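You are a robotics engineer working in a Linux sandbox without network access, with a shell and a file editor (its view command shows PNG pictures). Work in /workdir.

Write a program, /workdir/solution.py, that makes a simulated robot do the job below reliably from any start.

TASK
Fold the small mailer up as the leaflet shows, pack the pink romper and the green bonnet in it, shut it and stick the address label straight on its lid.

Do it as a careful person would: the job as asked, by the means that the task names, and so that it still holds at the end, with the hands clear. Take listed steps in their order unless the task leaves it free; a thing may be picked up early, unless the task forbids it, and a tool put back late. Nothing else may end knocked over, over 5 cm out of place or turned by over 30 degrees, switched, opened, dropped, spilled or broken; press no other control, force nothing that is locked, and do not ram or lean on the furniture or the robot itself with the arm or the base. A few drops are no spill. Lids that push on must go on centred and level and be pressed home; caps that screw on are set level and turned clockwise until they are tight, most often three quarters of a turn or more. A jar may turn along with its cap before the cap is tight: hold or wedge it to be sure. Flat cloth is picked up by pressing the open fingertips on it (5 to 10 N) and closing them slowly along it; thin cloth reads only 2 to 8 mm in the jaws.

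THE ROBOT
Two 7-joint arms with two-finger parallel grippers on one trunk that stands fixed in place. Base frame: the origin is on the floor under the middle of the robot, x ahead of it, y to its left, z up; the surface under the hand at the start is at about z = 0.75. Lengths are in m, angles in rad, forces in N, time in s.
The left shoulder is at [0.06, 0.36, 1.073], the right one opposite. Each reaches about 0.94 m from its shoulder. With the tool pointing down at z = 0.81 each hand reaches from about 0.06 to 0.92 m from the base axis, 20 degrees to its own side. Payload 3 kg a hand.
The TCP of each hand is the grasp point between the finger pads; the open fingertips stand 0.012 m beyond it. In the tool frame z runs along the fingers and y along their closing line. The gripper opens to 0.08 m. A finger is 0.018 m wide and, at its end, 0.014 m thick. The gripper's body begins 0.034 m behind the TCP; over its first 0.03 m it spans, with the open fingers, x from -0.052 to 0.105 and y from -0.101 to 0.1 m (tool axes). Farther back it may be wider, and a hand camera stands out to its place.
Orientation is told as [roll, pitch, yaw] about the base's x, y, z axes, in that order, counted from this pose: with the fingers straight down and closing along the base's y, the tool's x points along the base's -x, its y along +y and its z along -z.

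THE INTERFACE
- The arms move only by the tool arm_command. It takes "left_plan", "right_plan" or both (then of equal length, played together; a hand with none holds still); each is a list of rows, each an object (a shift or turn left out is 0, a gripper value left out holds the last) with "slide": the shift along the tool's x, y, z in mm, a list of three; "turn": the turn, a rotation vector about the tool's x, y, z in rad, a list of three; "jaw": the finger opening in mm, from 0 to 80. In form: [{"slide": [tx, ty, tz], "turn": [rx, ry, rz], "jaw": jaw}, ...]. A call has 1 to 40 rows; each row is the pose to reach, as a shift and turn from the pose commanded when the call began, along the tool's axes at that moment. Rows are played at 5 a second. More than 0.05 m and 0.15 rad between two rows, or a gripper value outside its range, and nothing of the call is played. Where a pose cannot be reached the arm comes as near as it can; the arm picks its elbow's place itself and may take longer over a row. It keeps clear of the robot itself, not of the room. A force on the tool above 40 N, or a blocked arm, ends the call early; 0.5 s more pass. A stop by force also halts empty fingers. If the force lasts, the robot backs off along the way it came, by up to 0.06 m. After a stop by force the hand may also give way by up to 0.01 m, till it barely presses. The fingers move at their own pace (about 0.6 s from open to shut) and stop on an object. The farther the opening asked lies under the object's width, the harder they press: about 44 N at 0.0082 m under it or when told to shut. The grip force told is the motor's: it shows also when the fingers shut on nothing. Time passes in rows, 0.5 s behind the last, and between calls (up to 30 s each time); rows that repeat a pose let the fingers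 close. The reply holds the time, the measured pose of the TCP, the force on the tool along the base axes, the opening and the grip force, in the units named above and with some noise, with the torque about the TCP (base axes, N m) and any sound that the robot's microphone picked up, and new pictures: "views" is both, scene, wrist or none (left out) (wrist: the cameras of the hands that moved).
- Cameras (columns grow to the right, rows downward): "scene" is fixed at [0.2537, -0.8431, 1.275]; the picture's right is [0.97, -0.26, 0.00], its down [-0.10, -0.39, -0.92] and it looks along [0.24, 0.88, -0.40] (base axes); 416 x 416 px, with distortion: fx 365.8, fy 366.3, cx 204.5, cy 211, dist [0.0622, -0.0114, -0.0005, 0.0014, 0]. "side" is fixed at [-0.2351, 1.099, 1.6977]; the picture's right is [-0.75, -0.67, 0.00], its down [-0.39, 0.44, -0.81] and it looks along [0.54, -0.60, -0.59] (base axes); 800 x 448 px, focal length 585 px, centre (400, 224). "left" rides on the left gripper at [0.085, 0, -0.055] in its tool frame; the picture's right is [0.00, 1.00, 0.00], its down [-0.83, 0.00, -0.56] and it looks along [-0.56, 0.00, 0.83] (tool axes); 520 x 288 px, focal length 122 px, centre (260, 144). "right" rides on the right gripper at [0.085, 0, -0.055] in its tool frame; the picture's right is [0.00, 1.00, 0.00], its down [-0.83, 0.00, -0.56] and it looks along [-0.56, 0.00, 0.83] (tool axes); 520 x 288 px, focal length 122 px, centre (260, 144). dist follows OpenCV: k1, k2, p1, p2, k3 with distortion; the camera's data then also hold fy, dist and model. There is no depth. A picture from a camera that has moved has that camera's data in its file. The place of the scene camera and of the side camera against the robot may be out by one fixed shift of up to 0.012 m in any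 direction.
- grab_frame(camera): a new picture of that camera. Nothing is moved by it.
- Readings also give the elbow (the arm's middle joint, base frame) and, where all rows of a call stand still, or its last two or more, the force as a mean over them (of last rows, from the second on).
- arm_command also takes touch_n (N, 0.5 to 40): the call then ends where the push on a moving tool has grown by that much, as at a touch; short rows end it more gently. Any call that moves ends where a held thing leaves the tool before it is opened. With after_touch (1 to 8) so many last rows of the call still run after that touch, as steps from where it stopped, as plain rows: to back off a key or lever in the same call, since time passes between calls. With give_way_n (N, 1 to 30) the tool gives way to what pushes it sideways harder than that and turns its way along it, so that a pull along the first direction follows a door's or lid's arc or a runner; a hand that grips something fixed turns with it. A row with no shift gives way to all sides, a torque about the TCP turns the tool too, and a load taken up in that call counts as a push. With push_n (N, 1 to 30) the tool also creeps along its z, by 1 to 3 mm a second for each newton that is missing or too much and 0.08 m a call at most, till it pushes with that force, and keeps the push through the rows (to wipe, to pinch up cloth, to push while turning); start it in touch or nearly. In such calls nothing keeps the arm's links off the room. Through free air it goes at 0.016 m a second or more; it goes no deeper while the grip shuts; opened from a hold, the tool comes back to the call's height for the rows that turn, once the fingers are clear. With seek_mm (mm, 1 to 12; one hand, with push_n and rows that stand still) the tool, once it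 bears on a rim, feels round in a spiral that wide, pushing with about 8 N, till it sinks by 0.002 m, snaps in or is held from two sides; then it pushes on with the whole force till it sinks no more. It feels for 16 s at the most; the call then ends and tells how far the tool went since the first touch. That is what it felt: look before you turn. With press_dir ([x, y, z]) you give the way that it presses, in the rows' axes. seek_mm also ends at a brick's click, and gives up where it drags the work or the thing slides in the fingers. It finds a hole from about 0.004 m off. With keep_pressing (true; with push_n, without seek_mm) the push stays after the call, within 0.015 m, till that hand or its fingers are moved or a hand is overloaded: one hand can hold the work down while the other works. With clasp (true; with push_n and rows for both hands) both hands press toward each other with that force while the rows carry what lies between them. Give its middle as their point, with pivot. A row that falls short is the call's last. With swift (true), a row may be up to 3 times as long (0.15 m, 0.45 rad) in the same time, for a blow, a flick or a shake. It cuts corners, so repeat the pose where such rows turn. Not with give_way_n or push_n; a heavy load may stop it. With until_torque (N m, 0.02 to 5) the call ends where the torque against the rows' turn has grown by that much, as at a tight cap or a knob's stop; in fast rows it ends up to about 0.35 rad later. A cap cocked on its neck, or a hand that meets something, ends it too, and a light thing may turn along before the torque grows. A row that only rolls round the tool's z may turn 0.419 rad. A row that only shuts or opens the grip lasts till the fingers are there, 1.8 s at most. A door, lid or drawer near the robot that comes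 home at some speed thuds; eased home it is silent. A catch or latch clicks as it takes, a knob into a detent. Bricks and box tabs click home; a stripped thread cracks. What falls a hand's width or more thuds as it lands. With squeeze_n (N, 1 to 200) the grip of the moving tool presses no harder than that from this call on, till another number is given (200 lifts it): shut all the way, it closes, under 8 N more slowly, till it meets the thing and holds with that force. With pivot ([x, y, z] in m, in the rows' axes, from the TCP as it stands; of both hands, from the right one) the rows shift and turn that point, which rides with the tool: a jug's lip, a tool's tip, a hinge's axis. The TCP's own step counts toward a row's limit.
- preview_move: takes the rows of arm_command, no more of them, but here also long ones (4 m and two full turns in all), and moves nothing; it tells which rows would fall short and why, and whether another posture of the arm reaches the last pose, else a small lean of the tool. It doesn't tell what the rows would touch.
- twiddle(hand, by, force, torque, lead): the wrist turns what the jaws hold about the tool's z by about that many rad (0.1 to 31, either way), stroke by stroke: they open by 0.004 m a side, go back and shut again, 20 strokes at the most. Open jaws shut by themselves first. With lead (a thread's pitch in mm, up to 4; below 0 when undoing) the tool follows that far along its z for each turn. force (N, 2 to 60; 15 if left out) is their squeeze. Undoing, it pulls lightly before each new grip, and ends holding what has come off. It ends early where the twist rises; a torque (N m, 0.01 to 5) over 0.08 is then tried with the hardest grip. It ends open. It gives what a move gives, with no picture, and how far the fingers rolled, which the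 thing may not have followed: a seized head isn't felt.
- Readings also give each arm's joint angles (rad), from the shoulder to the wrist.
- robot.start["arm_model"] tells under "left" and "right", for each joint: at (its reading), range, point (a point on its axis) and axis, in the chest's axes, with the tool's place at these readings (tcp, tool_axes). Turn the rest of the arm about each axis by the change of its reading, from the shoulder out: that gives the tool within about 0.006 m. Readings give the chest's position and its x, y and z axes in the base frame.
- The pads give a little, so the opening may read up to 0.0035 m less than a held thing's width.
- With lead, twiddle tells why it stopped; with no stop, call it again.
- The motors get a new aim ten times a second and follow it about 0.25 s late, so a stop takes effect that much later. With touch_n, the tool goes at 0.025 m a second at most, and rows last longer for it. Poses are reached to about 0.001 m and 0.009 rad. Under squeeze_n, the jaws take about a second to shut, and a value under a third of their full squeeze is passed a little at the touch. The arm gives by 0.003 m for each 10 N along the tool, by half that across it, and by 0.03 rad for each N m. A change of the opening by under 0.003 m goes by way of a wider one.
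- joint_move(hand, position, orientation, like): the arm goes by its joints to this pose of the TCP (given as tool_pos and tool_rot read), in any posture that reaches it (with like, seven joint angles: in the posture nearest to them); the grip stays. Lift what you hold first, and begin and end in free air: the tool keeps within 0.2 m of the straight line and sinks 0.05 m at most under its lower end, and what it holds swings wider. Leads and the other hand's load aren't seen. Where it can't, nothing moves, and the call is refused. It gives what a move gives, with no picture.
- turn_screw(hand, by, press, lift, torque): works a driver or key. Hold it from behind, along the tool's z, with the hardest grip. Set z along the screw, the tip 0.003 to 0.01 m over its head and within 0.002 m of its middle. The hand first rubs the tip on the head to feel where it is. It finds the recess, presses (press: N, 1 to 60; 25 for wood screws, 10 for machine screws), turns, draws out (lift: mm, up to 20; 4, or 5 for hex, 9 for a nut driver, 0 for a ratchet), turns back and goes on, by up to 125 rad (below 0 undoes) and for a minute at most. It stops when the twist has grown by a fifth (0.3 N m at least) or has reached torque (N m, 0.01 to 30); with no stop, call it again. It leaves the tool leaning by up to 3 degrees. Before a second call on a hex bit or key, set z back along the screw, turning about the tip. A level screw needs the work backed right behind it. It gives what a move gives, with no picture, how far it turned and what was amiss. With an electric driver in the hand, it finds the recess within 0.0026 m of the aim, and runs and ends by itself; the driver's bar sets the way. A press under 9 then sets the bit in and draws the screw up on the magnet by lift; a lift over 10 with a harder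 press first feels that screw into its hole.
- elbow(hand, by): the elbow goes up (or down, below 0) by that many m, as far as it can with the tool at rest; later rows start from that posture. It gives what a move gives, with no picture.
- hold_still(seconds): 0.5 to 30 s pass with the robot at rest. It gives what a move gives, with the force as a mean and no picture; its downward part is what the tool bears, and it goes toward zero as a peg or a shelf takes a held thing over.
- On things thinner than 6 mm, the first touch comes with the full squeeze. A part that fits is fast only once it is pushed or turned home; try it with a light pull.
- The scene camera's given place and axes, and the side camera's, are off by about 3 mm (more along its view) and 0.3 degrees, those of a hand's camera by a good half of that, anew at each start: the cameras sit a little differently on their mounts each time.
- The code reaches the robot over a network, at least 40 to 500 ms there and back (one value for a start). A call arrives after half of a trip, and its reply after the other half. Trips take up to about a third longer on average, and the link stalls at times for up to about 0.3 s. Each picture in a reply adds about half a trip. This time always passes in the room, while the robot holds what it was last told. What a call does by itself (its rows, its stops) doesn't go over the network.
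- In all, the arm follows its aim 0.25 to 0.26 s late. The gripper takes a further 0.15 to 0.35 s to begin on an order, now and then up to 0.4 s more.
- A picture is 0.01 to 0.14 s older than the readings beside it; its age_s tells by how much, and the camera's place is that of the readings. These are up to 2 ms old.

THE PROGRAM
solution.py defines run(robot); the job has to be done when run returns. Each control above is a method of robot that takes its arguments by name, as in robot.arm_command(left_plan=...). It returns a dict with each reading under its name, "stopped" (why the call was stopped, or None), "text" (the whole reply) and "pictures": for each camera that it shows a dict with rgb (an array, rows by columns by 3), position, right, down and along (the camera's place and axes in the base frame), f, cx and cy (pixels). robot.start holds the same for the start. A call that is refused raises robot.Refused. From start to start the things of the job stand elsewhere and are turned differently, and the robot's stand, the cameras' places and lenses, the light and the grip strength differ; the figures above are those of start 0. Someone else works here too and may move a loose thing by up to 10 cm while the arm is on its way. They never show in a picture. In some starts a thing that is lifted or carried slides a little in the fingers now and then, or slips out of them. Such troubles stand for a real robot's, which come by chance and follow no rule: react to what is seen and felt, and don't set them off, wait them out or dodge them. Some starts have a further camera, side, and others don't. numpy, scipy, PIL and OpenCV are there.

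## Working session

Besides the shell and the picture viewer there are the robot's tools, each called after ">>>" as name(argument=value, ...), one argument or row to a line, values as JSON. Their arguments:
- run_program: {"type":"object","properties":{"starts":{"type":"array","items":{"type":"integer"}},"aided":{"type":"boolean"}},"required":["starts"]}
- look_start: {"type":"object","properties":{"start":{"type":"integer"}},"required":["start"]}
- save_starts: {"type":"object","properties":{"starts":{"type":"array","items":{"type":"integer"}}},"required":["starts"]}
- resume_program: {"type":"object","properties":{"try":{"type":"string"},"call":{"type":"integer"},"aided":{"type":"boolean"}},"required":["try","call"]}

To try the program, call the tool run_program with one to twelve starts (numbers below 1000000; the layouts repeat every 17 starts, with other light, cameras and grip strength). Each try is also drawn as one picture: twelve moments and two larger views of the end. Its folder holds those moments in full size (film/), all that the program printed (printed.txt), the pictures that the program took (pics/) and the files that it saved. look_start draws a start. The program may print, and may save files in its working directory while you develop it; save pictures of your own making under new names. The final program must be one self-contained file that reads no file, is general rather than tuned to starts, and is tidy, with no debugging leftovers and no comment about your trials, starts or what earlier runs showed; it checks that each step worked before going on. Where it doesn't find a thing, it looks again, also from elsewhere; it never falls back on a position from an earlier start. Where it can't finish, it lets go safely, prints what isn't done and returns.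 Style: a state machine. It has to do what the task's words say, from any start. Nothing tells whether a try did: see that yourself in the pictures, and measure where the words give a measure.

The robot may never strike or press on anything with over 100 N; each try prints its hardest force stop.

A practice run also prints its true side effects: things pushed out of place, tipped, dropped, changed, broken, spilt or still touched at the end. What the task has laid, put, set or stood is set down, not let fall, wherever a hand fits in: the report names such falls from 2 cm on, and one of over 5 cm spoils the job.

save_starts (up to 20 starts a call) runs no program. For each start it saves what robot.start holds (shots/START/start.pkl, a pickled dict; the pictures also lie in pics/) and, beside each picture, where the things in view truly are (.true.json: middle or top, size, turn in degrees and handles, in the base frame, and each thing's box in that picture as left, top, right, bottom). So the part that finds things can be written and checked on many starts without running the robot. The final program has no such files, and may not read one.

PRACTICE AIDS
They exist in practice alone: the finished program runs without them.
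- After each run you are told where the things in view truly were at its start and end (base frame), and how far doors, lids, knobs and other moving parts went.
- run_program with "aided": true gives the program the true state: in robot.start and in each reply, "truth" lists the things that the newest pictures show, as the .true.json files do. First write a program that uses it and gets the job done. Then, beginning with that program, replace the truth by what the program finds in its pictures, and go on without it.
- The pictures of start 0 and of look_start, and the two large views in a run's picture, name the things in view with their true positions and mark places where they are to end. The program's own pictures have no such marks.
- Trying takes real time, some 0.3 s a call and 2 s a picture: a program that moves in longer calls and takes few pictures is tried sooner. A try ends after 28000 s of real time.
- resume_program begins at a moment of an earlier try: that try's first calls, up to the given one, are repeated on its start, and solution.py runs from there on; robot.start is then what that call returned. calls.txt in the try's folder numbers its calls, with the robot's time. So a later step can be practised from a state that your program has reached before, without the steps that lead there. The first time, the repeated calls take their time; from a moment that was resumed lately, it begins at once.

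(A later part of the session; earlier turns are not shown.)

```bash
cd /workdir && cat dev/harness.py build.py tr.sh; ls; ls dev; ls runs 2>/dev/null | tail -15
```

```text
# ======================================================================================= development harness
import json, pickle, sys, time, traceback
TRUE_NAME = {'small mailer': 'floor', 'front wall': 'front', 'back wall': 'back', 'lid': 'lid', 'tuck flap': 'tuck'}
for _s in ('left', 'right'):
    for _a, _b in (('front ear', 'front ear'), ('back ear', 'back ear'), ('lid wing', 'wing'), ('outer wall', 'outer'), ('wall top', 'top'), ('inner wall', 'inner')):
        TRUE_NAME[_s + ' ' + _a] = _s + ' ' + _b
_ab = lambda n: ''.join(w[0] for w in n.split()) if ' ' in n else {'lid': 'LID'}.get(n, n[:2])
def note(s): open('trace.txt', 'a').write(s + '\n')
def truth_of(r): return {t['name'].replace('small mailer ', ''): t for t in r.get('truth') or []}

def true_mailer(T, like):
    m = like.copy()
    for n, t in T.items():
        if n in TRUE_NAME and 'now' in t: m.folds[TRUE_NAME[n]] = t['now']
    if 'yaw' in T.get('small mailer', {}): m.folds['floor'] = T['small mailer']['tilt']; m.yaw = (T['small mailer']['yaw'] + 180) % 180 - 90
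    for _ in range(2):
        P = Mailer(0, 0, m.yaw, m.folds).panel_places(); A, W = [], []
        for n, t in T.items():
            k = TRUE_NAME.get(n)
            if k in ('floor', 'front', 'back', 'left outer', 'right outer') or (k and 'ear' not in k and 'wing' not in k and abs(m.folds[PANELS[k][0]]) < 1 and abs(m.folds[PANELS[PANELS[k][0]][0] or 'floor']) < 1 and m.folds['floor'] < 1 and m.folds['back'] < 1):
                h = PANELS[k][1]; A.append((P[k][0] @ (*h, 1.25) + P[k][1])[:2]); W.append(np.array(t.get('pivot', t['centre'])[:2]) * 1000)
        if not A: return m
        A, W = np.array(A), np.array(W); a, w = A - A.mean(0), W - W.mean(0)
        m.x, m.y = W.mean(0) - A.mean(0)
        if len(A) > 2: m.yaw += math.degrees(math.atan2((a[:, 0] * w[:, 1] - a[:, 1] * w[:, 0]).sum(), (a * w).sum()))
    return m

def folds_text(T):
    s = ' '.join('%s%.0f' % (_ab(TRUE_NAME[n]), t['now']) for n, t in sorted(T.items(), key=lambda p: TRUE_NAME.get(p[0], '')) if n in TRUE_NAME and 'now' in t and abs(t['now']) > 0.6)
    if 'yaw' in T.get('small mailer', {}):
        m = T['small mailer']; s += ' box(%.0f %.0f %.0f) y%.0f t%d' % (*(np.array(m['centre']) * 1000 - (0, 0, 751)), (m['yaw'] + 180) % 180 - 90, m['tilt'])
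    return s

class Proxy:
    def __init__(self, robot, calls):
        self._robot, self.start, self.Refused, self.calls, self.job = robot, robot.start, robot.Refused, calls, None
        self.T = {}; self.said = ''
    def __getattr__(self, name):
        f = getattr(self._robot, name)
        def call(**kw):
            where = []; fr = sys._getframe(1)
            while fr:
                if isinstance(fr.f_locals.get('self'), Job): where.append('%s:%d' % (fr.f_code.co_name, fr.f_lineno))
                fr = fr.f_back
            try: r = f(**kw)
            except self.Refused as e:
                note('   REFUSED %s %s' % (name, e)); raise
            self.calls += 1
            self.T = truth_of(r)
            if name == 'grab_frame': self.frames.append((self.calls, kw['camera'], self.T)); return r
            s = '%d t%.0f %s %s' % (self.calls, r.get('t', 0), where[0] if where else '', '' if name == 'arm_command' else name)
            if name == 'preview_move': note(s + ' ' + r['text'][:200].replace('\n', ' ')); return r
            F = self.job.arms.frame
            open('joints.txt', 'a').write('%d %s %s %s %s\n' % (self.calls, r['left_joint angles'], r['left_elbow'], r['right_joint angles'], r['right_elbow']))
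            for side, h in SIDE.items():
                R = Rotation.from_euler('xyz', r[h + '_tool_rot']).as_matrix() @ DOWN
                p = F.from_base(np.array(r[h + '_tool_pos']) * 1000 + R @ FINGERTIP); force = np.array(r[h + '_wrist_force']) @ F.axes
                if h + '_plan' in kw or kw.get('hand') == h or np.linalg.norm(force) > 2:
                    s += ' %s(%.1f %.1f %.1f)F(%.0f %.0f %.0f)w%.1f' % (h[0].upper() if h + '_plan' in kw else h[0], *p, *force, r[h + '_width'] * 1000)
            if r['stopped']: s += ' STOP ' + r['stopped'][:150]
            for l in r['text'].split('\n'):
                if 'heard' in l or 'out of reach' in l: s += ' | ' + l[:220]
            ft = folds_text(self.T)
            if ft != self.said: s += '  [' + ft + ']'; self.said = ft
            note(s)
            return r
        return call

def plain(m): return m and (m.x, m.y, m.yaw, dict(getattr(m, 'folds', {})))

class DevEyes(Eyes):
    log = []
    def views(self, *cameras):
        self.robot.frames = []
        hands = [tuple(self.arms.measured(side).opened(self.arms.width(side))) for side in SIDE]
        views = super().views(*cameras)
        self.T = {}
        for v, (n, c, T) in zip(views, self.robot.frames):
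            v.rec = (n, c, hands, v.mount.copy(), plain(self.table_edge)); self.T.update(T)
        self.last_views = views
        return views
    def record(self, kind, views, **kw):
        self.log.append(dict(kind=kind, state=self.robot.state, views=[v.rec for v in views], truth=self.T, **kw)); pickle.dump(self.log, open('looks.pkl', 'wb'))
    def calibrate(self, blank, views):
        got = super().calibrate(blank, views); self.record('calibrate', views, got=plain(got))
        if self.T:
            t = true_mailer(self.T, got); note('   CAL err %.1f %.1f %.1f' % (got.x - t.x, got.y - t.y, got.yaw - t.yaw))
        return got
    def mailer(self, expected, views, folds, *more, **kw):
        t0 = time.process_time()
        try: got = super().mailer(expected, views, folds, *more, **kw)
        except Trouble as e:
            got = None; error = e
        self.record('mailer', views, expected=plain(expected), folds=folds, got=plain(got), more=(more, kw))
        s = '   LOOK %d %.1fs' % (views[0].rec[0], time.process_time() - t0)
        if not self.T:
            if not got: raise error
            note(s + ' (%.1f %.1f %.1f) mis %.3f ' % (got.x, got.y, got.yaw, mismatch(got, views)) + ' '.join('%s%.0f' % (_ab(n), got.folds[n]) for n in folds)); return got
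        t = true_mailer(self.T, expected); bad = not got
        if got:
            e = (*(got.origin - t.origin)[:2], got.yaw - t.yaw); fe = {n: got.folds[n] - t.folds[n] for n in folds}
            s += ' err(%.1f %.1f %.1f) mis %.3f/%.3f ' % (*e, mismatch(got, views), mismatch(t, views)) + ' '.join('%s%+.0f' % (_ab(n), v) for n, v in fe.items())
            bad = math.hypot(*e[:2]) > 3.5 or abs(e[2]) > 1.5 or any(abs(v) > (5 if n in ('front', 'back', 'lid', 'floor') else 10) for n, v in fe.items())
        note(s + (' FALLBACK' if bad and FALL else '') + '  true(%.1f %.1f %.1f) %s' % (t.x, t.y, t.yaw, folds_text(self.T)))
        if bad and FALL: return Mailer(t.x, t.y, t.yaw, {**expected.folds, **{n: t.folds[n] for n in folds}})
        if not got: raise error
        return got
    def garment(self, colour, near, span):
        got = super().garment(colour, near, span); self.record('garment', self.last_views, colour=colour, near=plain(near), span=span, got=got and plain(got[0]))
        t = self.T.get({'pink': 'pink romper', 'green': 'green bonnet'}[colour])
        note('   GARMENT %s got %s true %s' % (colour, got and np.round(plain(got[0])[:3]), t and (t['centre'], t.get('yaw', 90) - 90, t.get('tilt'))))
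        return got
    def packed(self, colour, box):
        got = super().packed(colour, box); self.record('packed', self.last_views, colour=colour, box=plain(box), got=got)
        note('   PACKED %s %.0f %s' % (colour, got, [(np.round(box.from_base(np.array(t['centre']) * 1000)).tolist(), t.get('yaw', 90) - 90, t.get('tilt'), t.get('foot_top_z')) for n, t in self.T.items() if n in ('pink romper', 'green bonnet')]))
        return got
    def label(self, camera, plane, span, turn, height=0.0):
        got = super().label(camera, plane, span, turn, height); self.record('label', self.last_views, plane=(plane.origin, plane.axes), span=span, turn=turn, height=height, got=got)
        t = self.T.get('address label')
        note('   LABEL got %s true %s' % (got and np.round(got, 1), t and (np.round((np.array(t['centre']) * 1000 - plane.origin) @ plane.axes, 1).tolist(), round(t.get('yaw', 999) + 90 - heading(*plane.axes[:2, 0]), 1), t.get('tilt'))))
        return got

def snapshot(job):
    keep = {k: v for k, v in vars(job).items() if k not in ('arms', 'eyes', 'box') and isinstance(v, (int, float, str, bool, dict, list, tuple))}
    return json.loads(json.dumps(dict(box=plain(job.box), mounts={c: m.tolist() for c, m in job.eyes.mounts.items()}, edge=plain(job.eyes.table_edge),
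                jaws=[job.arms.aims[s].jaw for s in SIDE], keep=keep), default=float))

def run(robot):
    R = None
    if robot.start['t'] > 0:
        here = np.r_[robot.start['left_tool_pos'], robot.start['right_tool_pos']]
        R = min(RESUMES, key=lambda r: abs(r['t'] - robot.start['t']) * 0.001 + np.linalg.norm(here - r['at']))
    proxy = Proxy(robot, R['call'] if R else 0)
    job = proxy.job = Job(proxy); job.eyes = DevEyes(proxy, job.arms)
    if R:
        job.place_box(Mailer(*R['box'])); job.eyes.table_edge = Frame(*R['edge'][:3]); vars(job).update(R['keep'])
        for c, m in R['mounts'].items(): job.eyes.mounts[c][:] = m
        for s, j in zip(SIDE, R['jaws']): job.arms.aims[s] = job.arms.aims[s].opened(j)
    saved, clock = [], time.time()
    class Done(BaseException): pass
    def wrap(name):
        f = getattr(job, name)
        def state():
            proxy.state = name; r = job.arms.reply
            note('== %s call %d t=%.0f wall %.0f' % (name, proxy.calls, r['t'], time.time() - clock))
            if job.box:
                saved.append(dict(snapshot(job), state=name, call=proxy.calls, t=r['t'], at=list(r['left_tool_pos']) + list(r['right_tool_pos']))); json.dump(saved, open('states.json', 'w'))
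            if name == STOP_AT: raise Done
            try: return f()
            except Trouble as e:
                note('!! TROUBLE ' + str(e)); print('TROUBLE', name, proxy.calls, str(e)[:140])
                if not RECOVER: job.eyes.views(*ALL_CAMERAS); note('   ' + folds_text(job.eyes.T)); raise Done
                raise
        setattr(job, name, state)
    for name in STATE_NAMES: wrap(name)
    try: job.run(R['state']) if R else job.run()
    except Done: pass
    except Exception: note(traceback.format_exc()); print(traceback.format_exc()[-400:])
    print('END', proxy.state, 't=%.0f wall=%.0f' % (job.arms.reply['t'], time.time() - clock))
"""build.py [final] [stop=STATE] [fall=0] [recover=1] [resume=RUN:STATE[:k],...] [extra=file]"""
import sys, glob, json, re
opt = dict(a.split('=') if '=' in a else (a, 1) for a in sys.argv[1:])
parts = [open(f).read().strip('\n') for f in sorted(glob.glob('/workdir/src/*.py'))]
src = parts[0]
for p in parts[1:]: src += ('\n\n' if p.startswith(' ') else '\n\n\n') + p
src += '\n'
if 'final' not in opt:
    R = []
    for spec in filter(None, opt.get('resume', '').split(',')):
        run, state, *k = spec.split(':'); d, = glob.glob('/workdir/runs/%s*/states.json' % run if '_' not in run else '/workdir/runs/%s/states.json' % run)
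        s = [s for s in json.load(open(d)) if s['state'] == state][int(k[0]) if k else 0]; R.append(s); print(d.split('/')[-2], state, 'call', s['call'], 't', s['t'])
    names = sorted(set(re.findall(r"return '([a-z_]+)'", src[src.index('class Job'):])) | {'survey'})
    names = [n for n in names if 'def %s(self)' % n in src]
    src += open('/workdir/dev/harness.py').read() + '\nRESUMES = %r\nSTOP_AT = %r\nFALL = %s\nRECOVER = %s\nSTATE_NAMES = %r\n' % (R, opt.get('stop'), opt.get('fall', 1), opt.get('recover', 0), names)
    if 'extra' in opt: src += open(opt['extra']).read()
open('/workdir/solution.py', 'w').write(src)
compile(src, 'solution.py', 'exec')
#!/bin/bash
# tr.sh RUN FROM [TO]: compact trace
sed -n "/$2/,/${3:-NEVER}/p" runs/$1/trace.txt | sed -E 's/ (lbe|lfe|rbe|rfe|li|lo|lt|ri|ro|rt)-?[0-9]+\b//g; s/: the force on the tool changed by as much as was asked[^[]*/ touch /; s/F\((-?[01]) (-?[01]) (-?[01])\)//g; s/look_from_above/lfa/' | grep -v "lfa.*joint_move" | cut -c1-${W:-200}
build.py
clear.py
dev
ik.py
mock.py
mont.py
pics
runs
shots
solution.py
src
start0
t1.py
t10.py
t11.py
t12.py
t13.py
t14.py
t15.py
t16.py
t17.py
t18.py
t19.py
t2.py
t20.py
t21.py
t22.py
t23.py
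t24.py
t25.py
t26.py
t27.py
t28.py
t3.py
t4.py
t5.py
t6.py
t7.py
t8.py
t9.py
tr.sh
v
vis.py
arm.py
base.py
data.py
e1.py
e10.py
e11.py
e12.py
e13.py
e14.py
e15.py
e16.py
e17.py
e18.py
e19.py
e2.py
e20.py
e21.py
e22.py
e23.py
e3.py
e4.py
e5.py
e6.py
e7.py
e8.py
e9.py
harness.py
lab0.py
lab1.py
model.py
steps.py
steps2.py
survey.py
x1.py
x2.py
066_start0
067_start9
068_start9
069_start0
069_start1
069_start10
069_start11
069_start13
069_start16
069_start2
069_start3
069_start4
069_start5
069_start7
069_start8
```

```bash
cd /workdir; cat dev/arm.py clear.py; cat mock.py | head -60
```

```text
import pickle, math, re, glob, numpy as np
from scipy.spatial.transform import Rotation as Rot
S9=pickle.load(open('/workdir/shots/9/start.pkl','rb'))
class Arm:
    def __init__(s,start,h):
        m=start['arm_model'][h]; s.h=h; J=m['joints'] if 'joints' in m else m
        g=lambda k: np.array(J[k] if isinstance(J,dict) else [j[k] for j in J],float)
        s.at=g('at'); s.rng=g('range'); s.pt=g('point'); s.ax=g('axis'); s.tcp=np.array(m['tcp']); s.R0=np.array(m['tool_axes']).T
        s.c=np.array(start['chest position']); s.C=np.array(start['chest axes']).T
    def fk(s,q):
        R=np.eye(3); t=np.zeros(3); P=[];A=[]
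        for i in range(7):
            P.append(R@s.pt[i]+t); A.append(R@s.ax[i])
            a=s.ax[i]; th=q[i]-s.at[i]; K=np.array([[0,-a[2],a[1]],[a[2],0,-a[0]],[-a[1],a[0],0]]); r=np.eye(3)+math.sin(th)*K+(1-math.cos(th))*K@K
            t=R@(s.pt[i]-r@s.pt[i])+t; R=R@r
        return s.C@(R@s.tcp+t)+s.c, s.C@R@s.R0, np.array(P)@s.C.T+s.c, np.array(A)@s.C.T
ARM={1:Arm(S9,'left'),-1:Arm(S9,'right')}
def joints(run):
    out={}
    for l in open('/workdir/runs/%s/joints.txt'%run):
        v=[float(x) for x in re.findall(r'-?[\d.]+(?:e-?\d+)?',l)]; out[int(v[0])]=(np.array(v[1:8]),np.array(v[11:18]))
    return out
def seg(a,b,c,d):
    t=np.linspace(0,1,25)[:,None]; return np.linalg.norm((a+(b-a)*t)[:,None]-(c+(d-c)*t)[None],axis=2).min()
def chain(side,q):
    x,R,P,A=ARM[side].fk(q); return np.array([P[0],P[2],P[3],P[4],P[6],x-R[:,2]*0.105,x])*1000
NAMES=['up','el','fore','wr','l7','hand']
def gaps(ql,qr):
    L,R=chain(1,ql),chain(-1,qr); return np.array([[seg(L[i],L[i+1],R[j],R[j+1]) for j in range(6)] for i in range(6)])
exec(open('/workdir/dev/base.py').read()); exec(open('/workdir/dev/model.py').read())
def _box(x0,x1,y0,y1,z0,z1,s=4):
    ax=[np.linspace(a,b,max(2,int(abs(b-a)/s)+1)) for a,b in ((x0,x1),(y0,y1),(z0,z1))]
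    G=np.stack(np.meshgrid(*ax,indexing='ij'),-1); m=np.ones(G.shape[:3],bool); m[1:-1,1:-1,1:-1]=False
    return G[m]
def _cyl(r,z0,z1):
    a,z=np.meshgrid(np.linspace(0,6.283,50),np.arange(z0,z1,6.)); return np.stack([r*np.cos(a),r*np.sin(a),z],-1).reshape(-1,3)
_palm=_box(-1,1,-101,101,-105,-34,0.2)[::1] if False else None
def _mk():
    p=_box(-20,20,-101,101,-105,-34); p[:,0]*=1+0.55*np.clip((-34-p[:,2])/60,0,1)*(1-0.8*(np.abs(p[:,1])/101)**1)
    cam=_box(-15,15,-15,15,-14,14)@rot('y',-34).T+[95,0,-66]
    rod=np.linspace([35,0,-92],[85,0,-72],20); rod=np.vstack([rod+[0,a,b] for a in(-4,4) for b in(-4,4)])
    pil=_box(30,98,-22,22,-140,-108)@rot('z',-135).T
    return dict(palm=p,blk=_box(-52,-30,-18,18,-79,-42),cam=np.vstack([cam,rod]),l7=_cyl(45,-155,-105),pilot=pil,l6=_cyl(55,-290,-155))
_BODY=_mk()
def hand_pts(jaw):
    d=dict(_BODY)
    for s,n in((1,'f+'),(-1,'f-')):
        t=_box(-9,9,0,15,-5,12,2); u=_box(-10,10,0,15,-34,-5,2); u[:,1]+=11*np.clip((-5-u[:,2])/19,0,1)
        for q,k in((t,'tip'),(u,'fin')):
            q=q.copy(); q[:,1]=s*(q[:,1]+jaw/2); d[k+n[1]]=q
    return d
def poly_d(P,poly):
    A=np.array(poly,float); Bv=np.roll(A,-1,0); E=Bv-A; D=P[:,None,:]-A
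    t=np.clip((D*E).sum(-1)/(E*E).sum(-1),0,1); d=np.linalg.norm(D-t[...,None]*E,axis=-1).min(1)
    c=((A[:,1]>P[:,None,1])!=(Bv[:,1]>P[:,None,1]))&(P[:,None,0]<A[:,0]+(P[:,None,1]-A[:,1])*E[:,0]/np.where(E[:,1]==0,1e-9,E[:,1]))
    return np.where(c.sum(1)%2==1,0,d)
def clearance(tip,R,jaw,angles,off=(0,0,12),lim=8,boxes=(),skip=()):
    """tip: box-frame place of tool point off. returns {(part,panel): mm} under lim"""
    F=panel_frames(angles); out={}
    for n,q in hand_pts(jaw).items():
        W=(q-np.array(off))@R.T+np.array(tip)
        if W[:,2].min()<lim and n[:3]!='tip': out[(n,'table')]=W[:,2].min()
        for bn,lo,hi in boxes:
            d=np.linalg.norm(np.maximum(0,np.maximum(np.array(lo)-W,W-np.array(hi))),axis=1).min()
            if d<lim+8: out[(n,bn)]=d
        for pn,(Rp,t) in F.items():
            if pn in skip: continue
            L=(W-t)@Rp; dz=np.maximum(0,np.abs(L[:,2]-1.25)-1.25); m=dz<lim
            if not m.any(): continue
            d=np.hypot(poly_d(L[m,:2],PANELS[pn][3]),dz[m]).min()
            if d<lim: out[(n,pn)]=d
    return out
def show(tag,*a,**k):
    print(tag,' '.join('%s/%s:%.0f'%(p[0],p[1].replace(' ','_'),d) for p,d in sorted(clearance(*a,**k).items(),key=lambda x:x[1])))
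FEEDER=[('feeder',(-110,-460,0),(110,-285,77))]
"""logic check: a robot that follows perfectly, with stubbed eyes"""
import sys, os, numpy as np, importlib.util
from scipy.spatial.transform import Rotation as Rot
spec = importlib.util.spec_from_file_location('S', '/workdir/solution.py'); S = importlib.util.module_from_spec(spec); spec.loader.exec_module(S)
sys.path.insert(0, '/workdir/dev'); import data
os.makedirs('/tmp/mock', exist_ok=True); os.chdir('/tmp/mock'); open('trace.txt', 'w')
n = int(sys.argv[1]) if len(sys.argv) > 1 else 9
P, T = data.survey(n)
class Robot:
    class Refused(Exception): pass
    def __init__(s):
        s.t = 0; s.p = {'left': (np.array([.43, .54, .99]), S.DOWN), 'right': (np.array([.67, 0, 1.0]), S.DOWN)}; s.w = {'left': 80, 'right': 80}; s.f = 0; s.start = s.reply(); s.k = 0
    def reply(s, stopped=None):
        r = {'t': s.t, 'stopped': stopped, 'text': 'heard: click'}
        for h, (p, R) in s.p.items():
            r.update({h + '_tool_pos': p.tolist(), h + '_tool_rot': Rot.from_matrix(R @ S.DOWN).as_euler('xyz').tolist(), h + '_width': max(2.5, s.w[h]) / 1000, h + '_wrist_force': [0, 0, s.f], h + '_wrist_torque': [0, 0, 0], h + '_finger_force': 5, h + '_joint angles': [0] * 7, h + '_elbow': [0] * 3})
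        return r
    def arm_command(s, **kw):
        n = set()
        for h in s.p:
            rows = kw.get(h + '_plan')
            if not rows: continue
            n.add(len(rows)); assert 1 <= len(rows) <= 40
            a, A = np.zeros(3), np.eye(3)
            for r in rows:
                b, B = np.array(r['slide']), Rot.from_rotvec(r['turn']).as_matrix()
                assert np.linalg.norm(b - a) <= 50 and Rot.from_matrix(A.T @ B).magnitude() <= .15; a, A = b, B
            p, R = s.p[h]; s.p[h] = (p + R @ a / 1000, R @ A); s.w[h] = rows[-1].get('jaw', s.w[h])
        assert len(n) == 1
        s.t += n.pop() / 5 + .8
        if 'push_n' in kw: s.f = kw['push_n']
        return s.reply('the push grew by as much as was asked' if 'touch_n' in kw else None)
    def joint_move(s, hand, position, orientation, like):
        s.p[hand] = (np.array(position), Rot.from_euler('xyz', orientation).as_matrix() @ S.DOWN); s.t += 2.5; return s.reply()
    def hold_still(s, seconds): s.t += seconds; return s.reply()
    def preview_move(s, **kw): return {'text': 'fine'}
    def grab_frame(s, camera):
        s.t += .3
        order = {'left': [0, 3, 5], 'right': [1, 4, 6], 'scene': [2]}[camera]; s.k = getattr(s, camera, 0); setattr(s, camera, s.k + 1)
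        return dict(s.reply(), pictures={camera: P[order[min(s.k, len(order) - 1)]][2]})
def mailer(self, expected, views, folds, *a, **k): return expected.copy()
S.Eyes.mailer = mailer
S.find_garment = lambda view, colour, near, span: S.Frame(500, 330, -50)
S.Eyes.packed = lambda *a: 4000
S.find_label = lambda *a: (1, 1, 1)
S.run(Robot())
```

```bash
cd /workdir && W=220 ./tr.sh 069_start5 "== fold_right" | tail -42; for s in 1 7 8 3; do grep PACKED runs/069_start$s/trace.txt; done
```

```text
94 t186 fold_ears:1229  l(-55.2 70.5 38.6)F(-0 2 8)w2.6 R(-26.4 -99.8 34.4)w0.1  [ba67 fr77 box(557 -99 1) y0 t0]
95 t205 fold_ears:1230 hold_still l(-55.1 70.3 38.6)F(-0 1 7)w2.6  [ba67 fr77 box(557 -100 1) y0 t0]
96 t207 fold_ears:1231  l(-55.1 70.3 38.6)F(-0 1 7)w2.6 R(-17.4 -168.6 134.6)w0.1  [ba67 fr77 box(557 -100 0) y0 t0]
97 t211 fold_ears:1233  l(-55.4 70.0 38.5)F(-1 -2 7)w2.6 R(84.7 -141.7 33.5)F(-0 -2 -1)w0.1  [fr78 box(557 -100 1) y0 t0]
98 t215 fold_ears:1234  l(-55.7 70.3 38.5)F(-2 1 9)w2.6 R(32.0 -110.8 39.8)w0.1  [ba85 fr80 box(556 -100 2) y0 t2]
99 t222 fold_ears:1235 hold_still l(-55.7 70.2 38.5)F(-1 1 10)w2.6
100 t224 fold_ears:1236  l(-55.3 69.8 38.4)F(0 -1 6)w2.6 R(11.9 -190.9 138.5)w0.1  [ba79 fr78 box(556 -100 1) y0 t0]
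101 t228 fold_ears:1237  l(-55.2 69.8 38.4)F(-1 -1 8)w2.6 R(32.5 -187.9 34.5)w80.2  [fr78 box(556 -100 1) y0 t0]
102 t231 fold_ears:1238  l(-55.1 70.1 38.3)F(-1 -1 8)w2.6 R(20.0 -130.2 32.9)w79.7  [fr78 box(557 -100 1) y0 t0]
103 t250 fold_ears:1239 hold_still l(-54.9 70.3 38.0)F(-0 1 5)w2.6  [fr77 box(557 -99 1) y1 t0]
104 t252 fold_ears:1240  l(-55.1 70.0 38.0)F(-2 4 11)w2.6 R(-14.0 -199.3 132.4)w80.0  [ba71 fr77 box(556 -100 0) y0 t0]
   LOOK 105 1.0s err(0.4 0.0 0.2) mis 0.027/0.024 ba-0 rbe+6  true(556.3 -100.1 0.1) ba71 fr77 box(556 -100 1) y0 t0
108 t257 raise_flap:1253  L(-55.4 84.7 76.4)w2.6 R(0.2 -251.6 164.8)w0.0  [ba71 fr69 box(557 -94 49) y0 t16]
109 t258 raise_flap:1254  R(1.3 -252.0 74.5)w0.0  [ba71 fr69 box(557 -94 49) y0 t16]
110 t259 raise_flap:1255  R(0.8 -214.5 75.1)w0.0  [ba71 fr69 box(557 -94 49) y0 t16]
111 t262 raise_flap:1256  L(-55.0 69.6 38.4)F(-1 0 7)w2.6 R(-1.0 -188.8 74.2)w0.0  [fr78 box(559 -101 1) y1 t0]
   LOOK 112 0.6s err(-0.4 0.5 0.1) mis 0.011/0.011 ro+2  true(558.9 -100.6 0.5) fr78 box(559 -101 1) y1 t0
115 t268 raise_flap:1262  l(-55.7 70.9 38.3)F(0 1 5)w2.6 R(-14.3 -120.0 120.2)w0.0  [fr77 box(561 -99 0) y1 t0]
116 t270 fold_side:1209  L(-47.6 70.2 39.0)F(1 -1 5)w2.6  [fr89 box(561 -100 0) y1 t0]
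117 t272 fold_side:1210  l(-47.7 70.5 39.0)F(0 1 5)w2.6 R(-11.6 -168.9 120.8)w70.1  [fr89 box(560 -100 0) y1 t0]
118 t275 fold_side:1211  l(-47.7 70.8 39.1)F(-0 2 7)w2.6 R(-13.6 -111.5 105.8)F(1 -2 0)w70.0  [fr90 box(560 -100 0) y1 t0]
119 t276 let_go_wall:1011  L(-48.7 70.7 40.2)w29.3  [fr86 box(560 -99 0) y1 t0]
120 t278 let_go_wall:1012  L(-63.2 90.6 151.3)F(-0 -0 -2)w29.3  [ba71 fr85 box(559 -98 0) y1 t0]
121 t281 hold_back_upright:1269  L(115.6 59.6 188.6)w79.7  [ba71 fr84 tu1 box(558 -90 0) y0 t0]
122 t282 hold_back_upright:1270  L(115.8 59.5 188.2)w2.6  [ba70 fr84 tu1 box(558 -90 0) y0 t0]
123 t285 hold_back_upright:1273  L(41.1 59.0 199.8)F(-0 0 5)w2.6  [ba91 fr83 LID2 box(557 -90 0) y1 t0]
124 t287 latch:1279  l(41.2 59.1 199.8)F(0 -1 4)w2.6 R(-13.4 -87.1 70.6)F(1 -0 2)w70.0  [ba90 fr83 LID2 box(557 -90 0) y1 t0]
125 t289 latch:1281  l(41.1 59.2 199.8)F(0 -0 6)w2.6 R(-13.1 -81.2 55.7)F(-1 0 3)w60.2  [ba90 fr83 LID2 box(557 -90 0) y1 t0]
126 t291 latch:1281  l(41.1 58.9 199.8)F(1 -1 5)w2.6 R(-14.2 -79.5 39.6)w54.4  [ba90 fr83 LID2 box(557 -91 0) y1 t0]
127 t292 latch:1281  l(41.1 58.9 199.8)F(-0 -0 5)w2.6 R(-13.4 -82.4 26.9)F(0 2 0)w47.3  [ba90 fr84 LID2 box(557 -91 0) y1 t0]
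128 t294 latch:1282  l(41.2 57.9 199.8)F(-0 -2 5)w2.6 R(-13.8 -90.6 26.6)F(0 4 0)w28.9  [ba91 fr84 LID2 box(558 -93 1) y1 t0]
129 t296 latch:1283  l(40.0 55.6 200.1)F(-0 -9 4)w2.6 R(-12.4 -96.2 29.3)F(1 10 7)w8.6  [ba91 fr83 LID1 box(558 -96 1) y2 t0]
130 t297 latch:1284  l(40.1 55.7 200.1)F(0 -9 4)w2.6 R(-12.4 -96.2 29.4)F(1 11 5)w9.2
131 t299 latch:1285  l(39.6 55.0 199.6)F(0 -12 3)w2.6 R(-11.2 -96.1 23.9)F(-2 7 20)w9.2  [ba91 fr83 LID2 box(559 -96 0) y2 t0]
132 t301 latch:1286  l(39.9 55.3 199.6)F(2 -11 2)w2.6 R(-11.3 -97.2 23.5)F(-0 6 9)w30.4  [ba91 fr83 LID1 box(559 -95 0) y2 t0]
133 t303 latch:1287  l(41.0 58.1 200.7)F(0 -2 7)w2.6 R(-32.4 -161.2 150.6)w30.3  [ba89 LID3 box(554 -95 2) y1 t1]
134 t305 fold_side:1217  L(40.8 58.5 200.4)w59.9  [ba82 LID1 box(554 -94 0) y1 t0]
135 t306 fold_side:1218  L(-18.6 141.6 243.4)w59.9  [ba80 fr82 LID1 box(554 -94 0) y1 t0]
138 t312 lfa:995  L(-19.8 189.4 216.3)w0.0 R(-19.8 -189.1 216.1)w0.0  [lbe-1 box(554 -94 0) y1 t0]
   LOOK 139 0.8s err(-0.4 -2.9 0.1) mis 0.003/0.059 fr-5 ba-8 ro+4  true(553.6 -94.4 1.0) box(554 -94 0) y1 t0
!! TROUBLE the right wall did not lock
   box(554 -94 0) y1 t0
   PACKED pink 371 [([10.0, 6.0, 10.0], 0, None, None), ([46.0, 449.0, 9.0], -8.0, 3, [0.748, 0.769])]
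   PACKED pink 2269 [([4.0, -4.0, 11.0], 0, None, None), ([-176.0, 503.0, 9.0], -165.0, 3, [0.748, 0.769])]
   PACKED green 625 [([5.0, -4.0, 10.0], 0, None, None), ([-19.0, -2.0, 20.0], 0, None, None)]
   PACKED pink 1700 [([-2.0, -4.0, 11.0], 0, None, None), ([-169.0, 453.0, 9.0], 5.0, 3, [0.748, 0.769])]
   PACKED green 342 [([-1.0, -4.0, 10.0], 0, None, None), ([3.0, -3.0, 22.0], 0, None, None)]
   PACKED pink 2544 [([-5.0, 4.0, 11.0], 0, None, None), ([-124.0, 441.0, 9.0], -163.0, 3, [0.748, 0.769])]
   PACKED green 1984 [([-5.0, 6.0, 10.0], 0, None, None), ([-1.0, -3.0, 26.0], 0, None, None)]
```

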